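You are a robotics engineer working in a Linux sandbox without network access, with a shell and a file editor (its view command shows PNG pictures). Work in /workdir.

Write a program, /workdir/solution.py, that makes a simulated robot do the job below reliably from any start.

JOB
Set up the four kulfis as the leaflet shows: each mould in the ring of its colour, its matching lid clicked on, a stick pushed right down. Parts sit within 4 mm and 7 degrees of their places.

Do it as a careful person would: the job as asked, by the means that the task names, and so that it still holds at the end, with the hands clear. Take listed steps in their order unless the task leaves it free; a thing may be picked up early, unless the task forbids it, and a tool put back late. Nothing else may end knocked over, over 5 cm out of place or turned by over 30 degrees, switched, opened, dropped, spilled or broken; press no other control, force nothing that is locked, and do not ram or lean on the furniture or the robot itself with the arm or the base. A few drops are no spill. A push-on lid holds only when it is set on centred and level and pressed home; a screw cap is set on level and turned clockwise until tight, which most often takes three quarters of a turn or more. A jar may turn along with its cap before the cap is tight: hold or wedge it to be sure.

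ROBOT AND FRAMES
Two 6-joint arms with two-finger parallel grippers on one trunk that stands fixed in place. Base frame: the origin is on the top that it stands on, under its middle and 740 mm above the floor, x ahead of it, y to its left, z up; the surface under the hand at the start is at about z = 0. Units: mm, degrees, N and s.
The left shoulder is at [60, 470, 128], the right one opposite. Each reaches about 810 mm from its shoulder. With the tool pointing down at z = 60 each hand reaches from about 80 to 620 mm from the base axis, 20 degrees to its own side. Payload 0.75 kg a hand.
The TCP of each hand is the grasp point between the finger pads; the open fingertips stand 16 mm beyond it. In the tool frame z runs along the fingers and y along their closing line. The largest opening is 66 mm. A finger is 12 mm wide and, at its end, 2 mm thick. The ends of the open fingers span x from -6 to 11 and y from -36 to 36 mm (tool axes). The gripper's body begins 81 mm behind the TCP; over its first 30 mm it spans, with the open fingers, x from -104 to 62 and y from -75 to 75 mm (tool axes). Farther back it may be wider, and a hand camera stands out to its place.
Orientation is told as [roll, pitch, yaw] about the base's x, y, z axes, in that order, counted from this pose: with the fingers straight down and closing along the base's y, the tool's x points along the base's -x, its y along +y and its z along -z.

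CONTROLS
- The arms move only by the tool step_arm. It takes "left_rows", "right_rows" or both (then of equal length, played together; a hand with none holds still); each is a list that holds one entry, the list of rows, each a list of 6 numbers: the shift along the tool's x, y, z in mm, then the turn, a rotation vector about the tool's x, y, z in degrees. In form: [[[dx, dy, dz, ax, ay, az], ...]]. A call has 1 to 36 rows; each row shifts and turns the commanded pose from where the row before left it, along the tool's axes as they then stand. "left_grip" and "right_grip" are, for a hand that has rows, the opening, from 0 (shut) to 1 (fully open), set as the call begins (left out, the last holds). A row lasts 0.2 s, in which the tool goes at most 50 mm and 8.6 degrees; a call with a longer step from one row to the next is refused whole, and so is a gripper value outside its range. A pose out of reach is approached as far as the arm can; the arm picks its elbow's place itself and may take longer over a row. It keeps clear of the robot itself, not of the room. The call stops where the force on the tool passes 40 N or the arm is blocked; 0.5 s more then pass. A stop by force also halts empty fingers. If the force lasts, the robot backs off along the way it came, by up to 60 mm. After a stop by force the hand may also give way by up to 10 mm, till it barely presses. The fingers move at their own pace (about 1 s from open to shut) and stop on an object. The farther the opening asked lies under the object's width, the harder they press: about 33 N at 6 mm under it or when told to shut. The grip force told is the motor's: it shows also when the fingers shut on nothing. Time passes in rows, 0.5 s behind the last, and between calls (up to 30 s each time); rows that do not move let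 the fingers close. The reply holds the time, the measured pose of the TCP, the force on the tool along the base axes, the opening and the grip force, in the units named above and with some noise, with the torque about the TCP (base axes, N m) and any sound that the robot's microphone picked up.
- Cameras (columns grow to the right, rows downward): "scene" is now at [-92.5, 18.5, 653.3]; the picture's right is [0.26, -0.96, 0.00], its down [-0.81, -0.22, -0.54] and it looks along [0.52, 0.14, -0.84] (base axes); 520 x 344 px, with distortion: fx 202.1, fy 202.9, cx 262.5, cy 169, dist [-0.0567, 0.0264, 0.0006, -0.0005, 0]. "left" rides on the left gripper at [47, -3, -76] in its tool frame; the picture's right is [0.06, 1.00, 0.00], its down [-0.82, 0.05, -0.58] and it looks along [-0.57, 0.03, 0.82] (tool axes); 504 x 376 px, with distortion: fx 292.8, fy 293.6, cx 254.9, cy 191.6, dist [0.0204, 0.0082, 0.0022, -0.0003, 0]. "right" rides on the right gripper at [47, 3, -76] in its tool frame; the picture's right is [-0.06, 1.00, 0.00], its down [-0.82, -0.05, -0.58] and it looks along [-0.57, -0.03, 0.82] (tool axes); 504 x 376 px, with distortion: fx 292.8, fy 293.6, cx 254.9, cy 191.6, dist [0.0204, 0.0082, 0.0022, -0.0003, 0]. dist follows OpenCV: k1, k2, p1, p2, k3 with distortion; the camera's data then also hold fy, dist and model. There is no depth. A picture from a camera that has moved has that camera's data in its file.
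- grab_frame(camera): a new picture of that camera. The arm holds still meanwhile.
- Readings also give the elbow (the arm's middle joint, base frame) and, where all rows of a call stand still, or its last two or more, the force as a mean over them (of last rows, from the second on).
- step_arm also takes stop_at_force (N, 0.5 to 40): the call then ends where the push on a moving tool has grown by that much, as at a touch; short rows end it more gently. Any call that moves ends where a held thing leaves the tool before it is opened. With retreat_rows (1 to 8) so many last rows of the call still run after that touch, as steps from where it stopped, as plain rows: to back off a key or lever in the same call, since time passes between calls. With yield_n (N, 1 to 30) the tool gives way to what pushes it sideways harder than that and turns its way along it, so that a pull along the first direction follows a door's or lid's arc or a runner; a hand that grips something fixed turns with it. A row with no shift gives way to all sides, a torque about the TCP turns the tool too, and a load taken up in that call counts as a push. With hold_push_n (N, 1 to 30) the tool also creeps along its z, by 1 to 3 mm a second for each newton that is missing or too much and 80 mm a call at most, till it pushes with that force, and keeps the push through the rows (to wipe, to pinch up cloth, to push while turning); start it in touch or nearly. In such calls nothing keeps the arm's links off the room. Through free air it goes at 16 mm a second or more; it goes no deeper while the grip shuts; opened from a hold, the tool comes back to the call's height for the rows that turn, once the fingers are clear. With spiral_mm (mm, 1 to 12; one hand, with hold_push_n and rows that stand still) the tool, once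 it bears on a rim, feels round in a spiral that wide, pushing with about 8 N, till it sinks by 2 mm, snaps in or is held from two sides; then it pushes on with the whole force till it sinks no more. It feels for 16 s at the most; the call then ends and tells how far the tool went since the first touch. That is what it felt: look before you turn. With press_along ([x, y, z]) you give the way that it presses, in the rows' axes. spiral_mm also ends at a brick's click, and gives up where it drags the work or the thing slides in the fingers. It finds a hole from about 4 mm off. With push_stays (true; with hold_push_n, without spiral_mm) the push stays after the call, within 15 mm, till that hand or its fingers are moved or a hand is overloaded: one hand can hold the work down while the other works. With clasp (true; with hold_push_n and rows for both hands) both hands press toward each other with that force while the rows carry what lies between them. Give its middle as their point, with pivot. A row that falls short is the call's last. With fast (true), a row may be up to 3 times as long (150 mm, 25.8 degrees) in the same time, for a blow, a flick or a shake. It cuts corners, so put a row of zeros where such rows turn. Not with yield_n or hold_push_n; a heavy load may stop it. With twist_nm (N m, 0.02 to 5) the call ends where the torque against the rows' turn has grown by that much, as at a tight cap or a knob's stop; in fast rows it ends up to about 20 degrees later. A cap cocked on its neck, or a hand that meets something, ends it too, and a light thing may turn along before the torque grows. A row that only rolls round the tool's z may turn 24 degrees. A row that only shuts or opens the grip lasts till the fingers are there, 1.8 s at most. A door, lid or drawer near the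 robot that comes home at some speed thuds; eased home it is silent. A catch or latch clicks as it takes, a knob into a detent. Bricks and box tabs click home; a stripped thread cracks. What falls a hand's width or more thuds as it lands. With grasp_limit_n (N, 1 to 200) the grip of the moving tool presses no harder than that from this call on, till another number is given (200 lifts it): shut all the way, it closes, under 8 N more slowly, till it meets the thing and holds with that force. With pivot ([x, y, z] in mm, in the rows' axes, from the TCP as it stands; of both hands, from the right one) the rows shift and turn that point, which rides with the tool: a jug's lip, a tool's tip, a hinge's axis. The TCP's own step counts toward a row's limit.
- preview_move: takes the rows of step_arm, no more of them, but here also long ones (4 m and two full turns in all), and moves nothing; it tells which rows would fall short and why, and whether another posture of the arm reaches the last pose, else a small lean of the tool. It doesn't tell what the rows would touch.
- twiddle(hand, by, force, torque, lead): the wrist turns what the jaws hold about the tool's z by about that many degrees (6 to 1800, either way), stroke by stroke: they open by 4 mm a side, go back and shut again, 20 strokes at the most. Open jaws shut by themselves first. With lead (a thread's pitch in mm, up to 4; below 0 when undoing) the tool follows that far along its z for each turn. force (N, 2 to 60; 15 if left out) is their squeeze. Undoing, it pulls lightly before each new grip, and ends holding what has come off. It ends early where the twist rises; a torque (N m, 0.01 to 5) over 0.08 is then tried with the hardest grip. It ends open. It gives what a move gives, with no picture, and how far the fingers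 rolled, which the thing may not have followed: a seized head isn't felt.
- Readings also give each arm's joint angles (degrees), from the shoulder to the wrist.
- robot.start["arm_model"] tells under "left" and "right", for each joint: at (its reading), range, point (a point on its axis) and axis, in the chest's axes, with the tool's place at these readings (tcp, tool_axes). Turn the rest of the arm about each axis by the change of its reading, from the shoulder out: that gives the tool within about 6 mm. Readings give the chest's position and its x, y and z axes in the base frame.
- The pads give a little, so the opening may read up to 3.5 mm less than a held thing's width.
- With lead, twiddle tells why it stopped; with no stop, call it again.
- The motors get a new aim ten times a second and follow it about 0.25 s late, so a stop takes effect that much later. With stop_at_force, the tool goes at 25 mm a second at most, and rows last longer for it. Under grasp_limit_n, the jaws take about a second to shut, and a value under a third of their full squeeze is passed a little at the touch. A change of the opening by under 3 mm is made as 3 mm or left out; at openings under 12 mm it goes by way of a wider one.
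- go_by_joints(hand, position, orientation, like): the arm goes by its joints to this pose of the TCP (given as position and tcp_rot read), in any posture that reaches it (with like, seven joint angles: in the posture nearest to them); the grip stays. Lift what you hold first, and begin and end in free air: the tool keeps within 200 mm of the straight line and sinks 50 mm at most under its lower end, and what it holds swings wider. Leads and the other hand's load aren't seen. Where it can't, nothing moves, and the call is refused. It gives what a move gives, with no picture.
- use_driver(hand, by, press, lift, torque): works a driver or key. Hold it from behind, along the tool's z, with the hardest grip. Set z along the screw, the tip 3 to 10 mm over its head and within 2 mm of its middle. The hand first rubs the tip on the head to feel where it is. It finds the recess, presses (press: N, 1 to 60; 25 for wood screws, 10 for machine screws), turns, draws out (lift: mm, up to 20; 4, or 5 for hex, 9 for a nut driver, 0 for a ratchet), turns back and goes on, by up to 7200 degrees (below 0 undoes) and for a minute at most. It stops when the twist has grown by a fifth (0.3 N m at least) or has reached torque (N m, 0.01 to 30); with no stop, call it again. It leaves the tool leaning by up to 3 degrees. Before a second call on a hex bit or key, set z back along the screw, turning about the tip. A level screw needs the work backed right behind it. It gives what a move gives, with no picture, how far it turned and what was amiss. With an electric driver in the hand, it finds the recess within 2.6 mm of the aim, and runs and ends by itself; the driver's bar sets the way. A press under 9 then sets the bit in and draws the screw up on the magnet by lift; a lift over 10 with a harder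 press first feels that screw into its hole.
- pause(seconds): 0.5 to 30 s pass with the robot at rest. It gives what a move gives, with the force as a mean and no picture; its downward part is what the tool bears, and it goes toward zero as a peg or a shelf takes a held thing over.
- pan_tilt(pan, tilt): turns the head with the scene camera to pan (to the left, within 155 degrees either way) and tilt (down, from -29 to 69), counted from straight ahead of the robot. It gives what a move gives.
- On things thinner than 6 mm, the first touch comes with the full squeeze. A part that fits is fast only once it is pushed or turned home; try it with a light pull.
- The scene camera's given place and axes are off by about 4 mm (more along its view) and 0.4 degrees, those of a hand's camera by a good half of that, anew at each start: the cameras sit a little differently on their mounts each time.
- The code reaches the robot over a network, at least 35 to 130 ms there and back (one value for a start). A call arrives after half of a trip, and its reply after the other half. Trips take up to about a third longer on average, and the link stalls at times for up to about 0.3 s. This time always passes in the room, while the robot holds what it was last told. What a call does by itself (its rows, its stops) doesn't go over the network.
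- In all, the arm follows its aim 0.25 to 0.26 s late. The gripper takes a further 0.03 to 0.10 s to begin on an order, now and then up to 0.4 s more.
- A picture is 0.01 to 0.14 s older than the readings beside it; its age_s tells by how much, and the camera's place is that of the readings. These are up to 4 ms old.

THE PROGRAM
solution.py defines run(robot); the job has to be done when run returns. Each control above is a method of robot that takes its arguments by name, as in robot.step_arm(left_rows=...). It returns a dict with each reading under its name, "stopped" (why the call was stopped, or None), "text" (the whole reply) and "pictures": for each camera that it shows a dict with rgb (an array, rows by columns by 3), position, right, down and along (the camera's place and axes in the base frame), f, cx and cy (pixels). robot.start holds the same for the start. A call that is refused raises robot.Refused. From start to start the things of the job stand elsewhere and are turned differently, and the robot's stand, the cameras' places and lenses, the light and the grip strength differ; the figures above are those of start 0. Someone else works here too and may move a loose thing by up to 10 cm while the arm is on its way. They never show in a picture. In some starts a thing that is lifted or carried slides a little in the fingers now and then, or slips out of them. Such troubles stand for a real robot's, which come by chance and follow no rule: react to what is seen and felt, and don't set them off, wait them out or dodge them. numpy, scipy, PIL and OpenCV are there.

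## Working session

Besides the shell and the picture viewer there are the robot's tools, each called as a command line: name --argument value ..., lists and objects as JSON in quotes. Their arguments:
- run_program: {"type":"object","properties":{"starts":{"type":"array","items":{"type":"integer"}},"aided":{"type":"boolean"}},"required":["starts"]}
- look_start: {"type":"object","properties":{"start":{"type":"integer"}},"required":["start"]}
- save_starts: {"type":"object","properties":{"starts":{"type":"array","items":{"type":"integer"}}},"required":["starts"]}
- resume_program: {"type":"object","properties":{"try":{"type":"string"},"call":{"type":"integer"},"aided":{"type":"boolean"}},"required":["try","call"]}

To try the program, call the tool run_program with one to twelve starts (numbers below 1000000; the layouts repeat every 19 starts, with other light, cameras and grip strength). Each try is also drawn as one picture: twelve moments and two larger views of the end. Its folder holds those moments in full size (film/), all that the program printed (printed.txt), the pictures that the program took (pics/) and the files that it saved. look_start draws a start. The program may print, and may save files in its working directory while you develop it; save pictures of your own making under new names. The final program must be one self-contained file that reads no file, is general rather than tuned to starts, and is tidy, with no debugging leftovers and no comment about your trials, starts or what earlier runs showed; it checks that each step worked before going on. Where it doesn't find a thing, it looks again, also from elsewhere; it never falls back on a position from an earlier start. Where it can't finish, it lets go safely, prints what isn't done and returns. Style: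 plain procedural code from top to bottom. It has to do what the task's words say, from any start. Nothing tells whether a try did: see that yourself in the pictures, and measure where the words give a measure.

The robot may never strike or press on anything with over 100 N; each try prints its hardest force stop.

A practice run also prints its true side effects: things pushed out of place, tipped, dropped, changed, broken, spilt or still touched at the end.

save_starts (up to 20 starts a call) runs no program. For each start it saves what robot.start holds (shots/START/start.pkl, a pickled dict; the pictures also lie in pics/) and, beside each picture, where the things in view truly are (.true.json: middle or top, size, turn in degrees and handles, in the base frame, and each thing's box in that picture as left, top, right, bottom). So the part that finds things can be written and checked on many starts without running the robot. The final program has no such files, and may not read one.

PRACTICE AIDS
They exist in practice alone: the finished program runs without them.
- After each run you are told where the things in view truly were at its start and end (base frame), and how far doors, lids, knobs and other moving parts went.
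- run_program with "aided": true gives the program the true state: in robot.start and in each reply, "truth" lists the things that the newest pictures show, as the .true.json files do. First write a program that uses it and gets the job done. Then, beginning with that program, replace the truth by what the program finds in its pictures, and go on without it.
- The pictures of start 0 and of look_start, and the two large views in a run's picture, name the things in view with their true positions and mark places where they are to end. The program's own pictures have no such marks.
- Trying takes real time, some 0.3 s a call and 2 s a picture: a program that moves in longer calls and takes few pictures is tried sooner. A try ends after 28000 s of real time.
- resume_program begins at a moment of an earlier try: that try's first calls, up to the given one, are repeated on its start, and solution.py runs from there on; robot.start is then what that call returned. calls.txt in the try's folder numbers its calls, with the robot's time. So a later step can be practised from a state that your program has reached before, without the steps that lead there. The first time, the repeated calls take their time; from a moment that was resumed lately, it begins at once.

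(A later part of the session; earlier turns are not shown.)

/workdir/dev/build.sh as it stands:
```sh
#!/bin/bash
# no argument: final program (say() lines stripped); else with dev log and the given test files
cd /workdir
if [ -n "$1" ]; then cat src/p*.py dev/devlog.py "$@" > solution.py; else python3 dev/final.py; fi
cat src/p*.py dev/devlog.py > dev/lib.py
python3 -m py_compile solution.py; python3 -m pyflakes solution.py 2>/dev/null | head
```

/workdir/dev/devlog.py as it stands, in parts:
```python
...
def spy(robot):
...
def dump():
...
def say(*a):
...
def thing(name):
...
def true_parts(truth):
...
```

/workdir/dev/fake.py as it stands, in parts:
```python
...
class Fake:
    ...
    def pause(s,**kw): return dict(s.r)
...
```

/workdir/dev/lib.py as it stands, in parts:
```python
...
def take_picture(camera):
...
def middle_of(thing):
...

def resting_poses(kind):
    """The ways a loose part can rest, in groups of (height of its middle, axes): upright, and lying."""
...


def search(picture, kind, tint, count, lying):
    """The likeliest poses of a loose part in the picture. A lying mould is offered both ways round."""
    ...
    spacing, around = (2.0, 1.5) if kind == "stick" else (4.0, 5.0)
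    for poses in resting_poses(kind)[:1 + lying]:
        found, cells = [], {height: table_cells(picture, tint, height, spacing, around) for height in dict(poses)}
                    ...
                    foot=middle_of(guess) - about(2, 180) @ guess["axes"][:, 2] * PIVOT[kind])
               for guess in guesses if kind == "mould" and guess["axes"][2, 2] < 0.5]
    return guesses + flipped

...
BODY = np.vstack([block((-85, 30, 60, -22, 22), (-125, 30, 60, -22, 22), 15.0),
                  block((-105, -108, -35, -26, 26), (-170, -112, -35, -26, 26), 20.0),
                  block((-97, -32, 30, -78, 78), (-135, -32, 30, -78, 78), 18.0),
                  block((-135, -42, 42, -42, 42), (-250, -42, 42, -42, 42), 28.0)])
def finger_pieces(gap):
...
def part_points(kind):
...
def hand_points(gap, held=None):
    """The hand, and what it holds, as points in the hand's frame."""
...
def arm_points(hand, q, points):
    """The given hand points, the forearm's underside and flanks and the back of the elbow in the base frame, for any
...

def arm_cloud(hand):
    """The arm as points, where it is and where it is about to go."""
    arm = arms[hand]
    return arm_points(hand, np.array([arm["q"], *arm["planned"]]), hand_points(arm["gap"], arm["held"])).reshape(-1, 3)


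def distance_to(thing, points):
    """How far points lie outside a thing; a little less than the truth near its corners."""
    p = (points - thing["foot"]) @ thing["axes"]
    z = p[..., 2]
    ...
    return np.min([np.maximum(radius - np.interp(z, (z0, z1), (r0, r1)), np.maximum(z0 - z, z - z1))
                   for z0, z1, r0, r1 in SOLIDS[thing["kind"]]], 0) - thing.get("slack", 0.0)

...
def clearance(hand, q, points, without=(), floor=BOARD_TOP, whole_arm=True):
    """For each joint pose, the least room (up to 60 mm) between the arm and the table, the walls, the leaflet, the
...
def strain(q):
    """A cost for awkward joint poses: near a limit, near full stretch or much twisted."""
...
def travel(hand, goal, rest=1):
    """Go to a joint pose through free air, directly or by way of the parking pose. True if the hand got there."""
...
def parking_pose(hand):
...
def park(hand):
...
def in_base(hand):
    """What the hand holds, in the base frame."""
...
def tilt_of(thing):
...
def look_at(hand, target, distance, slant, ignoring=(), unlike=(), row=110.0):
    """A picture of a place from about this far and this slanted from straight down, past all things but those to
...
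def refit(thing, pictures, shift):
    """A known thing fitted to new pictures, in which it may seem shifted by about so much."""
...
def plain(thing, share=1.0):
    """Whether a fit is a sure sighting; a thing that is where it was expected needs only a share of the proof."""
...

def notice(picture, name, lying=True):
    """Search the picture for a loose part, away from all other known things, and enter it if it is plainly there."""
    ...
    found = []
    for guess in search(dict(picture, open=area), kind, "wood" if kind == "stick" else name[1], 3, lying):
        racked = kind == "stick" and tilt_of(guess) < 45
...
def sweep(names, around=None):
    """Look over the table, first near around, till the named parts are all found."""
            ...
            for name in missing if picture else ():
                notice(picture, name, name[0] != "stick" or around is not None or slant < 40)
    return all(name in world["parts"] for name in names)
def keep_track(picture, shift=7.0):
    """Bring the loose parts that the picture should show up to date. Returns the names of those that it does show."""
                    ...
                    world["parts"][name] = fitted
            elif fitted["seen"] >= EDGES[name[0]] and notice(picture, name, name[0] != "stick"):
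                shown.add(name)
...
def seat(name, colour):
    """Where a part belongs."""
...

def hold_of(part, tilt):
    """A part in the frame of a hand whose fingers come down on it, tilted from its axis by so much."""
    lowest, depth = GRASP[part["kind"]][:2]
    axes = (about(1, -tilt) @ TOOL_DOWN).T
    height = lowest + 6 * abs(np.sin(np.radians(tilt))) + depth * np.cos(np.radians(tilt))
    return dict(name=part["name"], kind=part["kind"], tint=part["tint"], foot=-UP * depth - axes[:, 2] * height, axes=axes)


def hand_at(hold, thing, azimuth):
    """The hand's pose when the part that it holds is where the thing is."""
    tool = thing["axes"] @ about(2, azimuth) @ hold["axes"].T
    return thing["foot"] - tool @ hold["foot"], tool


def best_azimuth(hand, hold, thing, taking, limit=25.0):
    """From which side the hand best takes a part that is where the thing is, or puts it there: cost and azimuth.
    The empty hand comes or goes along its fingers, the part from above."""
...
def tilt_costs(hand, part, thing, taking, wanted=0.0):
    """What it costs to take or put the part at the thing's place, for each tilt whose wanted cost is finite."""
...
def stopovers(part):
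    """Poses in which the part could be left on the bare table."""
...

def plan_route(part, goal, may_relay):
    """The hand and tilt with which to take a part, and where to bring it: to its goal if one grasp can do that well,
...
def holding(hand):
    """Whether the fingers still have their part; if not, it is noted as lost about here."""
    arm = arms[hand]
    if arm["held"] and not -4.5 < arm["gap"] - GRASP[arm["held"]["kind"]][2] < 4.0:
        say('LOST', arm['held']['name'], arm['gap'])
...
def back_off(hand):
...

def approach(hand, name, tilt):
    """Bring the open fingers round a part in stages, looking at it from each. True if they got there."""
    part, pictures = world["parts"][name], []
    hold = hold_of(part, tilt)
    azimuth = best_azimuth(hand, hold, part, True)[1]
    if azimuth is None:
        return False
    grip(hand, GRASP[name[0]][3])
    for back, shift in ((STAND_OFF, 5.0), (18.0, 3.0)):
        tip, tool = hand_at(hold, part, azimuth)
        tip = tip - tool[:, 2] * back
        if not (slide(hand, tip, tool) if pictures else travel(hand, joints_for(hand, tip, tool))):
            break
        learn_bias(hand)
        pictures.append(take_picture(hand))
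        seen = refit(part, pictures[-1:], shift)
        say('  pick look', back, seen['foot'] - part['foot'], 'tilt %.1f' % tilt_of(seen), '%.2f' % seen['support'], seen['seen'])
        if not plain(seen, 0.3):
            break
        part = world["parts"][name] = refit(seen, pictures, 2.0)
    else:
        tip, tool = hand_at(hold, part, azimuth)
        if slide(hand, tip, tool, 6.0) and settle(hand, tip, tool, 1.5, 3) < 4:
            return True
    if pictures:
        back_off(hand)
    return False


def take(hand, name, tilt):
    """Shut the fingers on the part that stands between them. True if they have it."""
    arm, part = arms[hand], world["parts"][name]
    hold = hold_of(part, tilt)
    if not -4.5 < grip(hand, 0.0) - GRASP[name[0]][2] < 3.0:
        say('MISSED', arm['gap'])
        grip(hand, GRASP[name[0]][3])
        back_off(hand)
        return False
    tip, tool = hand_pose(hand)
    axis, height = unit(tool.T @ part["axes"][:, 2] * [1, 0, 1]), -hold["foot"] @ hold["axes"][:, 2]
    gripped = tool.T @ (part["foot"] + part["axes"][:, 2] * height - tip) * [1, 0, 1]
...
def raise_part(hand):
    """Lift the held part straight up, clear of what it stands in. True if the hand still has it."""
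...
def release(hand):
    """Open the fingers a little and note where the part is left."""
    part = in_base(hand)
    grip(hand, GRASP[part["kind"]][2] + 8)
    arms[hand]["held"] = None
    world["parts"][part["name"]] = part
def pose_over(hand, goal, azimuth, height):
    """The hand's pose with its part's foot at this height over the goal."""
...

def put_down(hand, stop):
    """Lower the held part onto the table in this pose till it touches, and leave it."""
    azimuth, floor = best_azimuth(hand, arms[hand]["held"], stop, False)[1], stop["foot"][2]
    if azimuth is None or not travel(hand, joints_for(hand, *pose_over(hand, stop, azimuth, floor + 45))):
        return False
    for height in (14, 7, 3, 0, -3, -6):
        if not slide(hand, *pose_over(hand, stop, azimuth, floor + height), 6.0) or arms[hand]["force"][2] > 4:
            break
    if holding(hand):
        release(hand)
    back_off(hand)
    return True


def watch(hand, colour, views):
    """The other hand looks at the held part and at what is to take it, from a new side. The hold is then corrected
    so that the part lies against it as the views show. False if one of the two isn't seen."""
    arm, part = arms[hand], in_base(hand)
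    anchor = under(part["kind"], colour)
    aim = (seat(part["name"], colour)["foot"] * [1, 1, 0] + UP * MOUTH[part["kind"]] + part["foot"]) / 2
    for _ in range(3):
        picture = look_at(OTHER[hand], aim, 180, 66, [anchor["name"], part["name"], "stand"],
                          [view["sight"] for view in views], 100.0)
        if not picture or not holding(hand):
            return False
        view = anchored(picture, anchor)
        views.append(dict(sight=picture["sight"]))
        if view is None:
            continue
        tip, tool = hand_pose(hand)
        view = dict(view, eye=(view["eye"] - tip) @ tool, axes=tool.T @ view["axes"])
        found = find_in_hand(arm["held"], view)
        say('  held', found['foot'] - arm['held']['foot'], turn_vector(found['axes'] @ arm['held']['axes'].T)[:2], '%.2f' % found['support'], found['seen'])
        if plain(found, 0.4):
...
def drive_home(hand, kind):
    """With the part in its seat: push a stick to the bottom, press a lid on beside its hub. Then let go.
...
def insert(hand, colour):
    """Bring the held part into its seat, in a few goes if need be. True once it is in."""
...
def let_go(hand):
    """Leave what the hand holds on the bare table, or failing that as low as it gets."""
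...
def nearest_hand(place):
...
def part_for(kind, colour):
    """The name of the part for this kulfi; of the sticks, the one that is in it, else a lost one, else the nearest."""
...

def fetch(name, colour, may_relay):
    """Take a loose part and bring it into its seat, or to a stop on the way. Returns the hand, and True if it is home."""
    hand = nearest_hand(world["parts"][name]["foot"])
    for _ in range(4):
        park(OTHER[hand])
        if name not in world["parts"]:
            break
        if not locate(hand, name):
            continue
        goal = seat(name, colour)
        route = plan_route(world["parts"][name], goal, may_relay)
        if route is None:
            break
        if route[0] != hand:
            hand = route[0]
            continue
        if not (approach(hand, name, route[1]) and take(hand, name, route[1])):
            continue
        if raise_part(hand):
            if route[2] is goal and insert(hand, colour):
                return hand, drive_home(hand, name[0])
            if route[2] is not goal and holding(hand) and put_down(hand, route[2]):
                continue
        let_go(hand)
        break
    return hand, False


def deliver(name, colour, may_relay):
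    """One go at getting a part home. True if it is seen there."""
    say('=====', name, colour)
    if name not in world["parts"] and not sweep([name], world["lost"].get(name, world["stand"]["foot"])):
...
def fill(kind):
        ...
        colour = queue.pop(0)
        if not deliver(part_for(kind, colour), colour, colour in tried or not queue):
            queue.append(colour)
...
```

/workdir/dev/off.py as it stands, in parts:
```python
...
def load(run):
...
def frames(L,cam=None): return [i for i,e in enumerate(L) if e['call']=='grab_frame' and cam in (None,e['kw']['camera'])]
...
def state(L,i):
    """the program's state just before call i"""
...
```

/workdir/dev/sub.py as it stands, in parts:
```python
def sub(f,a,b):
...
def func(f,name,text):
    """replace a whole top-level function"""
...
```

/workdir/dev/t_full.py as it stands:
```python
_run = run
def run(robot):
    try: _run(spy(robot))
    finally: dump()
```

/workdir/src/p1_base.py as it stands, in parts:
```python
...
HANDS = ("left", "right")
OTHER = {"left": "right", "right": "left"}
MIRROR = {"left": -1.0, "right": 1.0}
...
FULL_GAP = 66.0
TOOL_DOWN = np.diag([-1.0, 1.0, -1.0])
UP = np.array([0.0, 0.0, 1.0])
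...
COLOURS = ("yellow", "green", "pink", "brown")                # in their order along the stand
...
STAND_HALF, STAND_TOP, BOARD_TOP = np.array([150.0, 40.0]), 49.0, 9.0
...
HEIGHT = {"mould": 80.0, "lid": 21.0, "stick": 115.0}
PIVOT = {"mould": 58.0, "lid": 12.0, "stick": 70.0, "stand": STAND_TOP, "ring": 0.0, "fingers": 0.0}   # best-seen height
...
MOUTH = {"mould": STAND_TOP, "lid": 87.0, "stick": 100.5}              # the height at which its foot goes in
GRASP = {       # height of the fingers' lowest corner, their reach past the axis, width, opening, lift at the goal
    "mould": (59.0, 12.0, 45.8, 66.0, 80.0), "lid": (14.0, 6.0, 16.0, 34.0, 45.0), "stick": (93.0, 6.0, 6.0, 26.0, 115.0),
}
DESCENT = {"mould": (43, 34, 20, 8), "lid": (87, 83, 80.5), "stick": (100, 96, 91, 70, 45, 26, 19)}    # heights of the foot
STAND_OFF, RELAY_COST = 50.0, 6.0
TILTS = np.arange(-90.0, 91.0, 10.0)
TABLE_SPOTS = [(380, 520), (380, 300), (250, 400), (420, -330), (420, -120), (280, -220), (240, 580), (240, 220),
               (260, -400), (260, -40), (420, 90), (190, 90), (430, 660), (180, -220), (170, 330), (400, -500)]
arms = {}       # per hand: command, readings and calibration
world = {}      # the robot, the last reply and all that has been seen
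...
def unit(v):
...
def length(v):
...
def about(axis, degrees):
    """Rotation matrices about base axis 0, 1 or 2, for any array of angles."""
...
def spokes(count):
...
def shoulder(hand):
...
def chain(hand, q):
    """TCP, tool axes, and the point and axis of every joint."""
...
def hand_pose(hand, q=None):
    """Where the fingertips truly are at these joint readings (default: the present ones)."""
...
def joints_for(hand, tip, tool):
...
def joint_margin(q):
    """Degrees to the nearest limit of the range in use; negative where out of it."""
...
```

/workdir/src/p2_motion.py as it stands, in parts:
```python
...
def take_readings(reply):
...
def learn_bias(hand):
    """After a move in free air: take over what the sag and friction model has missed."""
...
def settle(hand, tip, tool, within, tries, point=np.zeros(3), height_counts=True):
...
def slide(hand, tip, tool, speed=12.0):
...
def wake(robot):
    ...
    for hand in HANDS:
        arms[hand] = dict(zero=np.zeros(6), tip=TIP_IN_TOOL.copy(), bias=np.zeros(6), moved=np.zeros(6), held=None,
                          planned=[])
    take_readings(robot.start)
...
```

```bash
cd /workdir; cp -r src /tmp/src_013; mkdir -p dev/old; cp -r src dev/old/src_013; ./py - <<'E'
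from sub import *
import pickle
s=pickle.load(open('/workdir/shots/0/start.pkl','rb'))
print([j.get('range') for j in s['arm_model']['left']['joints']] if 'joints' in s['arm_model']['left'] else s['arm_model']['left'])
sub('p1','''GRASP = {       # height of the fingers' lowest corner, their reach past the axis, width, opening, lift at the goal
    "mould": (59.0, 12.0, 45.8, 66.0, 80.0), "lid": (14.0, 6.0, 16.0, 34.0, 45.0), "stick": (93.0, 6.0, 6.0, 26.0, 115.0),
}
''','''GRASP = {       # height of the fingers' lowest corner, their reach past the axis, the width there, lift at the goal
    "mould": (59.0, 12.0, 45.8, 80.0), "lid": (14.0, 6.0, 16.0, 45.0), "stick": (93.0, 6.0, 6.0, 115.0),
}
SKIRT_TOP, SKIRT_WIDTH = 11.5, 53.0                                   # an upturned lid is taken by its skirt
''')
sub('p1','''STAND_OFF, RELAY_COST = 50.0, 6.0
TILTS = np.arange(-90.0, 91.0, 10.0)
''','''STAND_OFF, RELAY_COST, HAND_OVER_COST = 50.0, 7.0, 14.0
TILTS = np.arange(-170.0, 181.0, 10.0)
''')
sub('p2','''held=None,
                          planned=[])''','''held=None,
                          planned=[], offering=False)''')
func('p4','arm_cloud','''
def arm_cloud(hand):
    """The arm as points, where it is and where it is about to go; without the fingertips while they offer a part."""
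    arm = arms[hand]
    points = hand_points(arm["gap"], arm["held"])
    if arm["offering"]:
        points = points[points[:, 2] < -55]
    return arm_points(hand, np.array([arm["q"], *arm["planned"]]), points).reshape(-1, 3)
''')
sub('p4',''' 0) - thing.get("slack", 0.0)''',''' 0)''')
func('p7','hold_of','''
def hold_of(part, tilt):
    """A part in the frame of a hand whose fingers come down on it, tilted from its axis by so much."""
    lowest, depth, width = GRASP[part["kind"]][:3]
    axes = (about(1, -tilt) @ TOOL_DOWN).T
    corner, lead = 6 * abs(np.sin(np.radians(tilt))), depth * np.cos(np.radians(tilt))
    height = lowest + corner + lead
    if part["kind"] == "lid" and abs(tilt) > 90:
        height, width = SKIRT_TOP - corner + lead, SKIRT_WIDTH
    return dict(name=part["name"], kind=part["kind"], tint=part["tint"], width=width, axes=axes,
                foot=-UP * depth - axes[:, 2] * height)


def end_for_end(part):
    return dict(part, foot=part["foot"] + part["axes"][:, 2] * HEIGHT[part["kind"]], axes=part["axes"] * [-1, 1, -1])
''')
func('p7','best_azimuth','''
def finger_room(hand, q, gap, thing):
    """The room for the fingertips at these joint poses round a thing. They may touch the table beside a thing that
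    lies flat, and shoulder a lying mould aside."""
    parts, tips = world["parts"], np.vstack(finger_pieces(gap)[:2])
    own = [name for name, part in parts.items() if name == thing["name"] or length((part["foot"] - thing["foot"])[:2]) < 8]
    rolling = [name for name, part in parts.items() if name[0] == "mould" and 60 < tilt_of(part) < 120]
    lowest = (thing["foot"] + part_points(thing["kind"]) @ thing["axes"].T)[:, 2].min()
    floor = min(lowest, BOARD_TOP) - (14 if thing["kind"] == "stick" else 6)
    room = clearance(hand, q, tips, own, floor, whole_arm=False).min()
    if rolling and room < 12:
        room = min(8 + room / 3, clearance(hand, q, tips, own + rolling, floor, whole_arm=False).min())
    return room, own


def best_azimuth(hand, hold, thing, taking, limit=30.0):
    """From which side the hand best takes a part that is where the thing is, or puts it there: cost and azimuth.
    The empty hand comes or goes along its fingers, the part from above."""
    azimuths, gap = np.arange(-180.0, 180.0, 7.5), hold["width"] + 9
    tip, tool = hand_at(hold, thing, azimuths)
    above = (tip[:, 2] + (tool[:, 2] @ BODY.T).min(1)) > BOARD_TOP + 6
    best = (limit, None)
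    if above.any():
        shifts = 0, -tool[..., 2] * STAND_OFF, UP * (40.0 if taking else GRASP[hold["kind"]][3])
        q = np.stack([joints_for(hand, tip + shift, tool) for shift in shifts], 1)
        smooth = np.nan_to_num(np.abs(q - q[:, :1]).max((1, 2)), nan=99.0) < 45
        stretched = (np.maximum(62 - q[:, 0, 2], 0) / 14) ** 2
        screening = 8 * np.maximum(-tool[..., 2] @ unit((shoulder(OTHER[hand]) - thing["foot"]) * [1, 1, 0]), 0) ** 2
        costs = strain(q).max(1) + stretched + screening * (not taking)
        costs = np.where(smooth & above & (joint_margin(q).min(1) > 2), costs, np.inf)
        for i in np.argsort(costs):
            if costs[i] >= best[0]:
                break
            tight, own = finger_room(hand, q[i, :2], gap, thing)
            wide = clearance(hand, q[i], np.vstack([BODY, *finger_pieces(gap)[2:]]), own).min() if tight > 2.5 else 0.0
            cost = costs[i] + (max(12 - tight, 0) / 4) ** 2 + (max(24 - wide, 0) / 8) ** 2
            if wide > 6 and cost < best[0]:
                best = (cost, azimuths[i])
    return best if best[1] is not None else (np.inf, None)
''')
func('p7','plan_route','''
def meeting_poses(part, taker):
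    """Poses in mid-air in which the part's top points toward the hand that is to take it over."""
    return [dict(part, foot=np.array([x, 0.0, 230.0]), axes=about(2, yaw - 90 * MIRROR[taker]) @ about(1, slope))
            for x in (250, 340) for yaw in (-30, 0, 30) for slope in (65, 90, 115)]


def plan_meeting(giver, hold, put):
    """Where the giver best offers what it holds to the other hand, to which each tilt costs put at the goal.
    Returns the cost, the giver's joint pose and the taker's tilt."""
    arm, taker, best = arms[giver], OTHER[giver], (np.inf, None, None)
    held, arm["held"] = arm["held"], None
    for offered in meeting_poses(hold, taker):
        given = end_for_end(offered) if hold["kind"] == "stick" else offered
        cost, azimuth = best_azimuth(giver, hold, given, True)
        if cost + put.min() < best[0]:
            q = joints_for(giver, *hand_at(hold, given, azimuth))
            arm.update(planned=[q], offering=True)
            costs = cost + put + tilt_costs(taker, hold, offered, True, np.where(cost + put < best[0], 0.0, np.inf))
            arm.update(planned=[], offering=False)
            best = min(best, (costs.min(), q, TILTS[costs.argmin()]), key=lambda option: option[0])
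    arm["held"] = held
    return best


def put_costs(hand, goal):
    """What each tilt of the grasp costs at the goal."""
    wanted = np.where(np.abs(TILTS) <= 90, (TILTS / 50) ** 2, np.inf)
    return wanted + tilt_costs(hand, goal, goal, False, wanted)


def plan_route(part, goal, may_relay):
    """How to take a part and where to bring it: to its goal if one grasp can do that well, else to the other hand
    or to a bare spot from which it can be taken on. None if there is no way."""
    put = {hand: put_costs(hand, goal) for hand in HANDS}
    ends = [part, end_for_end(part)] if part["kind"] == "stick" and tilt_of(part) > 45 else [part]
    grasps = [(hand, end, tilt_costs(hand, end, end, True)) for hand in HANDS for end in ends]
    routes = []

    def consider(hand, end, costs, to):
        routes.append(dict(cost=costs.min(), hand=hand, part=end, tilt=TILTS[costs.argmin()], to=to))

    def cheapest():
        return min(routes, key=lambda route: route["cost"])

    for hand, end, take in grasps:
        consider(hand, end, take + put[hand], goal)
    if cheapest()["cost"] > 2 * RELAY_COST and not may_relay:
        return None
    if part["kind"] == "stick" or part["kind"] == "lid" and tilt_of(part) > 75:
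        awkward = (TILTS / 60) ** 2 if part["kind"] == "stick" else np.where(np.abs(TILTS) > 120, 0.0, np.inf)
        for hand, end, take in grasps:
            consider(hand, end, take + awkward + min(put[OTHER[hand]].min(), 20) + HAND_OVER_COST, OTHER[hand])
    for stop in stopovers(part) if part["kind"] != "stick" and cheapest()["cost"] > 1.5 * RELAY_COST else ():
        for hand, end, take in grasps:
            first = take + tilt_costs(hand, part, stop, False, take) + RELAY_COST
            if first.min() < cheapest()["cost"]:
                onward = min((put[h] + tilt_costs(h, part, stop, True, put[h])).min() for h in HANDS)
                consider(hand, end, first + onward, stop)
    best = cheapest()
    say('route', part['name'], part['foot'], 'tilt %.0f' % tilt_of(part), '%.1f' % best['cost'], best['hand'], best['tilt'], 'direct' if best['to'] is goal else best['to'] if best['to'] in HANDS else (best['to']['foot'], tilt_of(best['to'])))
    return best if best["cost"] < np.inf else None
''')
sub('p8','''arm["gap"] - GRASP[arm["held"]["kind"]][2] < 4.0''','''arm["gap"] - arm["held"]["width"] < 4.0''')
func('p8','approach','''
def approach(hand, name, tilt):
    """Bring the open fingers round a part in stages, looking at it from each. True if they got there."""
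    part, pictures = world["parts"][name], []
    hold = hold_of(part, tilt)
    azimuth = best_azimuth(hand, hold, part, True)[1]
    if azimuth is None:
        return False
    q, wide = joints_for(hand, *hand_at(hold, part, azimuth))[None], min(hold["width"] + 20, FULL_GAP)
    grip(hand, wide if finger_room(hand, q, wide, part)[0] > 7 else hold["width"] + 9)
    for back, shift in ((STAND_OFF, 5.0), (18.0, 3.0)):
        tip, tool = hand_at(hold, part, azimuth)
        tip = tip - tool[:, 2] * back
        if not (slide(hand, tip, tool) if pictures else travel(hand, joints_for(hand, tip, tool))):
            break
        learn_bias(hand)
        pictures.append(take_picture(hand))
        seen = refit(part, pictures[-1:], shift)
        say('  pick look', back, seen['foot'] - part['foot'], 'tilt %.1f' % tilt_of(seen), '%.2f' % seen['support'], seen['seen'])
        if not plain(seen, 0.3):
            break
        part = world["parts"][name] = refit(seen, pictures, 2.0)
    else:
        tip, tool = hand_at(hold, part, azimuth)
        if name[0] == "stick" and tilt_of(part) > 45 and not arms[OTHER[hand]]["offering"]:
            arrived = touch_down(hand, tip + UP * 7, tool, 16.0)
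        else:
            arrived = slide(hand, tip, tool, 6.0) and settle(hand, tip, tool, 1.5, 3) < 4
        if arrived:
            return True
    if pictures:
        back_off(hand)
    return False


def touch_down(hand, tip, tool, depth):
    """From this pose, let the hand down till it bears on something, by so much at the most."""
    if not slide(hand, tip, tool, 6.0):
        return False
    for sunk in np.arange(3.0, depth, 3.0):
        if arms[hand]["force"][2] > 4:
            break
        slide(hand, tip - UP * sunk, tool, 6.0)
        say('   touch', sunk, hand_pose(hand)[0] - tip, 'F', arms[hand]['force'])
    return True
''')
sub('p8','''    if not -4.5 < grip(hand, 0.0) - GRASP[name[0]][2] < 3.0:
        say('MISSED', arm['gap'])
        grip(hand, GRASP[name[0]][3])
''','''    opening = arm["gap"]
    if not -4.5 < grip(hand, 0.0) - hold["width"] < 3.0:
        say('MISSED', arm['gap'])
        grip(hand, opening)
''')
sub('p8','''    grip(hand, GRASP[part["kind"]][2] + 8)
    arms[hand]["held"] = None''','''    grip(hand, part["width"] + 8)
    arms[hand]["held"] = None''')
func('p8','put_down','''
def put_down(hand, stop):
    """Lower the held part onto the table in this pose till it touches, and leave it."""
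    azimuth, floor = best_azimuth(hand, arms[hand]["held"], stop, False)[1], stop["foot"][2]
    if azimuth is None or not travel(hand, joints_for(hand, *pose_over(hand, stop, azimuth, floor + 45))):
        return False
    touch_down(hand, *pose_over(hand, stop, azimuth, floor + 12), 22.0)
    if holding(hand):
        release(hand)
    back_off(hand)
    return True


def hand_over(giver, goal):
    """Offer the held part to the other hand, which takes it by its free end. True if that hand has it."""
    arm, taker = arms[giver], OTHER[giver]
    hold, name, put = arm["held"], arm["held"]["name"], put_costs(taker, goal)
    cost, q, tilt = plan_meeting(giver, hold, np.minimum(put, np.where(np.abs(TILTS) < 50, 30.0, np.inf)))
    say('meeting', cost, q, tilt)
    if q is None or not travel(giver, q, 3) or not holding(giver):
        return False
    part = in_base(giver)
    world["parts"][name] = end_for_end(part) if name[0] == "stick" else part
    arm.update(held=None, offering=True)
    taken = any(look_for(taker, name, 65) and approach(taker, name, tilt) and take(taker, name, tilt) for _ in range(2))
    if taken:
        grip(giver, hold["width"] + 14)
        back_off(giver)
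    arm.update(held=None if taken else hold, offering=False)
    world["parts"].pop(name, None)
    park(giver if taken else taker)
    return taken and holding(taker)
''')
func('p6','locate','''
def look_for(hand, name, slant):
    """Look closely at a loose part, from a second side if need be, and enter it as it is seen. True if it is."""
    part, sights = world["parts"][name], []
    for _ in range(2):
        picture = look_at(hand, middle_of(part), 200, slant, [name], sights)
        if picture:
            sights.append(picture["sight"])
            if name in keep_track(picture) or notice(picture, name, True):
                return True
            shifted = [dict(part, foot=part["foot"] + picture["axes"] @ shift) for shift in spokes(6) * 12]
            best = max((refit(guess, [picture], 7.0) for guess in shifted), key=proof)
            if plain(best, 0.7):
                world["parts"][name] = best
                return True
    return False


def locate(hand, name):
    """Make sure where a loose part is. False if it was not there; it is then searched for anew."""
    if look_for(hand, name, 45):
        return True
    sweep([name], middle_of(world["parts"].pop(name)))
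    return False
''')
sub('p6','def notice(picture, name, lying=True):','def notice(picture, name, fallen):')
sub('p6','name[1], 3, lying):','name[1], 3, fallen):')
sub('p6','notice(picture, name, name[0] != "stick" or around is not None or slant < 40)','notice(picture, name, around is not None or slant < 40)')
sub('p6','notice(picture, name, name[0] != "stick"):','notice(picture, name, False):')
func('p3','resting_poses','''
def resting_poses(kind, fallen):
    """The ways a loose part can rest, in groups of (height of its middle, axes); with fallen, also the odd ones."""
    def leaning(height, slope, step, turns=360):
        return [(height, about(2, yaw) @ about(1, slope)) for yaw in range(0, turns, step)]

    upright = [(floor + PIVOT[kind], np.eye(3)) for floor in (0.0, BOARD_TOP)[kind != "mould":]]
    if kind == "mould":
        usual, odd = [leaning(25.0, 84, 12, 180)], [leaning(25.0 + STAND_TOP, 84, 12, 180), leaning(26.0, 180, 360)]
    elif kind == "lid":
        usual, odd = [], [leaning(13.0, 180, 360) + leaning(15.0, 155, 45), leaning(STAND_TOP + 12, 0, 360),
                          leaning(28.0, 60, 30) + leaning(28.0, 120, 30), leaning(70.0, 40, 45) + leaning(92.0, 10, 90)]
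    else:
        usual, odd = [], [leaning(7.0, 90, 4, 180), leaning(STAND_TOP + 3, 90, 4, 180)]
    return [upright] + usual + odd * fallen
''')
sub('p3','def search(picture, kind, tint, count, lying):','def search(picture, kind, tint, count, fallen):')
sub('p3','resting_poses(kind)[:1 + lying]:','resting_poses(kind, fallen):')
sub('p3','''if kind == "mould" and guess["axes"][2, 2] < 0.5]''','''if kind == "mould" and abs(guess["axes"][2, 2]) < 0.5]''')
func('p9','fetch','''
def fetch(name, colour, may_relay):
    """Take a loose part and bring it into its seat, or to a stop on the way. Returns the hand, and True if it is home."""
    hand = nearest_hand(world["parts"][name]["foot"])
    for _ in range(5):
        park(OTHER[hand])
        if name not in world["parts"]:
            break
        if not locate(hand, name):
            continue
        goal = seat(name, colour)
        route = plan_route(world["parts"][name], goal, may_relay)
        if route is None:
            break
        if route["hand"] != hand:
            hand = route["hand"]
            continue
        world["parts"][name] = route["part"]
        if not (approach(hand, name, route["tilt"]) and take(hand, name, route["tilt"])):
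            continue
        if raise_part(hand):
            if route["to"] in HANDS and hand_over(hand, goal):
                hand, route["to"] = OTHER[hand], goal
            if route["to"] is goal and insert(hand, colour):
                return hand, drive_home(hand, name[0])
            if route["to"] not in (goal, *HANDS) and holding(hand) and put_down(hand, route["to"]):
                continue
        let_go(hand)
        break
    return hand, False
''')
sub('p9','colour in tried or not queue):','kind == "stick" or colour in tried or not queue):')
E
./py - <<'E'
from sub import *
# routes name their way in words, so that no poses are compared
sub('p7','''    def consider(hand, end, costs, to):
        routes.append(dict(cost=costs.min(), hand=hand, part=end, tilt=TILTS[costs.argmin()], to=to))''','''    def consider(hand, end, costs, to, stop=None):
        routes.append(dict(cost=costs.min(), hand=hand, part=end, tilt=TILTS[costs.argmin()], to=to, stop=stop))''')
sub('p7','take + put[hand], goal)','take + put[hand], "seat")')
sub('p7','+ HAND_OVER_COST, OTHER[hand])','+ HAND_OVER_COST, "other hand")')
sub('p7','first + onward, stop)','first + onward, "table", stop)')
sub('p7',"""'direct' if best['to'] is goal else best['to'] if best['to'] in HANDS else (best['to']['foot'], tilt_of(best['to'])))""","""best['to'], best['stop'] and (best['stop']['foot'], tilt_of(best['stop'])))""")
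sub('p9','''route["to"] in HANDS and hand_over(hand, goal):
                hand, route["to"] = OTHER[hand], goal
            if route["to"] is goal and''','''route["to"] == "other hand" and hand_over(hand, goal):
                hand, route["to"] = OTHER[hand], "seat"
            if route["to"] == "seat" and''')
sub('p9','''route["to"] not in (goal, *HANDS) and holding(hand) and put_down(hand, route["to"]):''','''route["to"] == "table" and holding(hand) and put_down(hand, route["stop"]):''')
E
sed -i 's/for h in HANDS: arms\[h\].update(e\[.arms.\]\[h\])$/for h in HANDS: arms[h].update(e["arms"][h])/' dev/off.py
dev/build.sh dev/t_full.py; cat > /tmp/a.py <<'E'
from off import *
import time
for run,name,col in (('013_start3',('mould','pink'),'pink'),('013_start17',('mould','yellow'),'yellow'),('013_start17',('mould','brown'),'brown'),('013_start0',('stick',0),'brown')):
    L=load(run); i=max(frames(L)); state(L,i)
    for h in HANDS: arms[h]['q']=parking_pose(h)
    t=time.time(); r=plan_route(world['parts'][name],seat(name,col),True); print('%.1fs'%(time.time()-t))
    if r and r['to']=='other hand':
        t=time.time(); del world['parts'][name]; print(plan_meeting(r['hand'],hold_of(r['part'],r['tilt']),put_costs(OTHER[r['hand']],seat(name,col))),'%.1fs'%(time.time()-t))
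L=load('013_start2'); state(L,230); name=('lid','pink')
for h in HANDS: arms[h].update(q=parking_pose(h),held=None)
for slope in (180,155):
    p=dict(name=name,kind='lid',tint='pink',foot=np.array([220,-40,21.]),axes=about(1,slope)); world['parts'][name]=p
    r=plan_route(p,seat(name,'pink'),True); del world['parts'][name]; t=time.time()
    print(plan_meeting(r['hand'],hold_of(r['part'],r['tilt']),put_costs(OTHER[r['hand']],seat(name,'pink'))),'%.1fs'%(time.time()-t))
for yaw in range(0,180,30):
    name=('stick',0); p=dict(name=name,kind='stick',tint='wood',foot=np.array([220,-40,3.]),axes=about(2,yaw)@about(1,90)); world['parts'][name]=p
    r=plan_route(p,seat(name,'pink'),True)
E
./py /tmp/a.py
```

```text
{'at': [50.69, 10.0, 0.0, 78.45, 0.01, 92.84, 50.35], 'range': [[-175.0, 175.0], [-104.0, 70.0], [0.0, 0.0], [2.0, 178.0], [-175.0, 175.0], [-105.0, 126.0], [-175.0, 175.0]], 'point': [[60.0, 470.0, -48.0], [60.0, 470.0, 0.0], [60.0, 470.0, 0.0], [130.1, 384.3, 285.1], [256.8, 229.6, 290.5], [320.1, 152.3, 293.2], [318.6, 154.1, 188.5]], 'axis': [[0.0, 0.0, -1.0], [0.7738, 0.6335, 0.0], [0.0, 0.0, 0.0], [0.7738, 0.6335, 0.0], [-0.6332, 0.7735, -0.027], [0.7738, 0.6335, -0.0002], [0.0144, -0.0173, 0.9997]], 'slides': [False, False, False, False, False, False, False], 'tcp': [317.3, 155.7, 93.6], 'tool_axes': [[-0.9999, 0.0052, 0.0137], [0.0054, 0.9998, 0.0173], [-0.0136, 0.0173, -0.9998]]}
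#-1 t0 route ('mould', 'pink') [141.72 333.16  16.38] tilt 85 10.3 left -60.0 seat None
1.0s
#-1 t0 route ('mould', 'yellow') [321.88 576.81  15.98] tilt 83 12.1 left 90.0 table (array([438.1, 128.1,  15.5]), np.float64(83.5))
13.5s
#-1 t0 route ('mould', 'brown') [371.77 560.43  19.86] tilt 86 10.9 left 80.0 seat None
15.1s
#-1 t0 route ('stick', 0) [ 490.05 -217.81    1.57] tilt 1 14.0 right 0.0 other hand None
0.5s
(np.float64(3.4148601357472455), array([39.1 , 32.38, 80.58, 93.83, 81.02, -0.07]), np.float64(-40.0)) 1.2s
#-1 t0 route ('lid', 'pink') [220. -40.  21.] tilt 180 14.0 right 180.0 other hand None
(np.float64(3.182331272673381), array([37.3 , 32.2 , 81.96, 92.6 , 84.2 ,  2.69]), np.float64(-40.0)) 1.5s
#-1 t0 route ('lid', 'pink') [220. -40.  21.] tilt 155 14.2 right 160.0 other hand None
(np.float64(2.1917138356296215), array([58.62,  9.31, 87.7 ,  0.76, 39.33, -4.93]), np.float64(30.0)) 2.3s
#-1 t0 route ('stick', 0) [220. -40.   3.] tilt 90 4.3 left -70.0 seat None
#-1 t0 route ('stick', 0) [220. -40.   3.] tilt 90 4.1 right -60.0 seat None
#-1 t0 route ('stick', 0) [220. -40.   3.] tilt 90 4.2 right -70.0 seat None
#-1 t0 route ('stick', 0) [220. -40.   3.] tilt 90 4.3 right -70.0 seat None
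#-1 t0 route ('stick', 0) [220. -40.   3.] tilt 90 4.3 right -60.0 seat None
#-1 t0 route ('stick', 0) [220. -40.   3.] tilt 90 4.4 right -60.0 seat None
```

```bash
cd /workdir; cat > dev/t_drop.py <<'E'

# dev test: parts are let go in mid-carry
_send, _run = send, run
DROPPED, DROP_P = set(), dict(mould=0.5, lid=0.75, stick=0.75)
def send(hand, commands, **options):
    arm = arms[hand]; held = arm['held']
    if held and not options and len(commands) > 6 and held['name'] not in DROPPED and length(np.diff(chain(hand, np.array(commands))[0], axis=0)).max() > 20:
        DROPPED.add(held['name'])
        if RNG.random() < DROP_P[held['kind']]:
            k = int(RNG.integers(2, min(len(commands) - 1, 10)))
            _send(hand, commands[:k]); say('DROP', held['name'], 'row', k, 'of', len(commands), in_base(hand)['foot'], 'tilt %.0f' % tilt_of(in_base(hand)))
            _send(hand, commands[k:k + 3], **{hand + '_grip': 1.0})
            take_readings(world['robot'].pause(seconds=1.5)); arm['command'] = arm['command']
            _send(hand, [arm['command']] * 2, **{hand + '_grip': 0.0}); arm['gap'] = 0.0
            return False
    return _send(hand, commands, **options)
_sweep = sweep
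def sweep(names, around=None):
    ok = _sweep(names, around)
    if around is not None:
        p = world['parts'].get(names[0])
        say('FOUND' if ok else 'NOTFOUND', names[0], *((p['foot'] + p['axes'][:, 2] * HEIGHT[p['kind']] / 2, 'tilt %.0f' % tilt_of(p), '%.2f' % p['support'], p['seen']) if p else ()))
        for k, t in true_parts(world.get('truth', [])).items():
            if k == names[0] or k[0] == names[0][0] == 'stick' and t['t']['tilt'] > 8: say('   true', k, t['t']['centre'], 'tilt', t['t']['tilt'])
    return ok
def fill(kind):
    queue = [c for c in COLOURS if kind == 'mould' or (('mould' if kind == 'lid' else 'lid'), c) in world['done']]
    for c in queue:
        any(deliver(part_for(kind, c), c, True) for _ in range(4))
    return True
def run(robot):
    global RNG
    RNG = np.random.default_rng(int(abs(robot.start['left_position'][0]) * 10))
    try: _run(spy(robot))
    finally: dump()
E
dev/build.sh dev/t_drop.py
```

```text
(no output)
```

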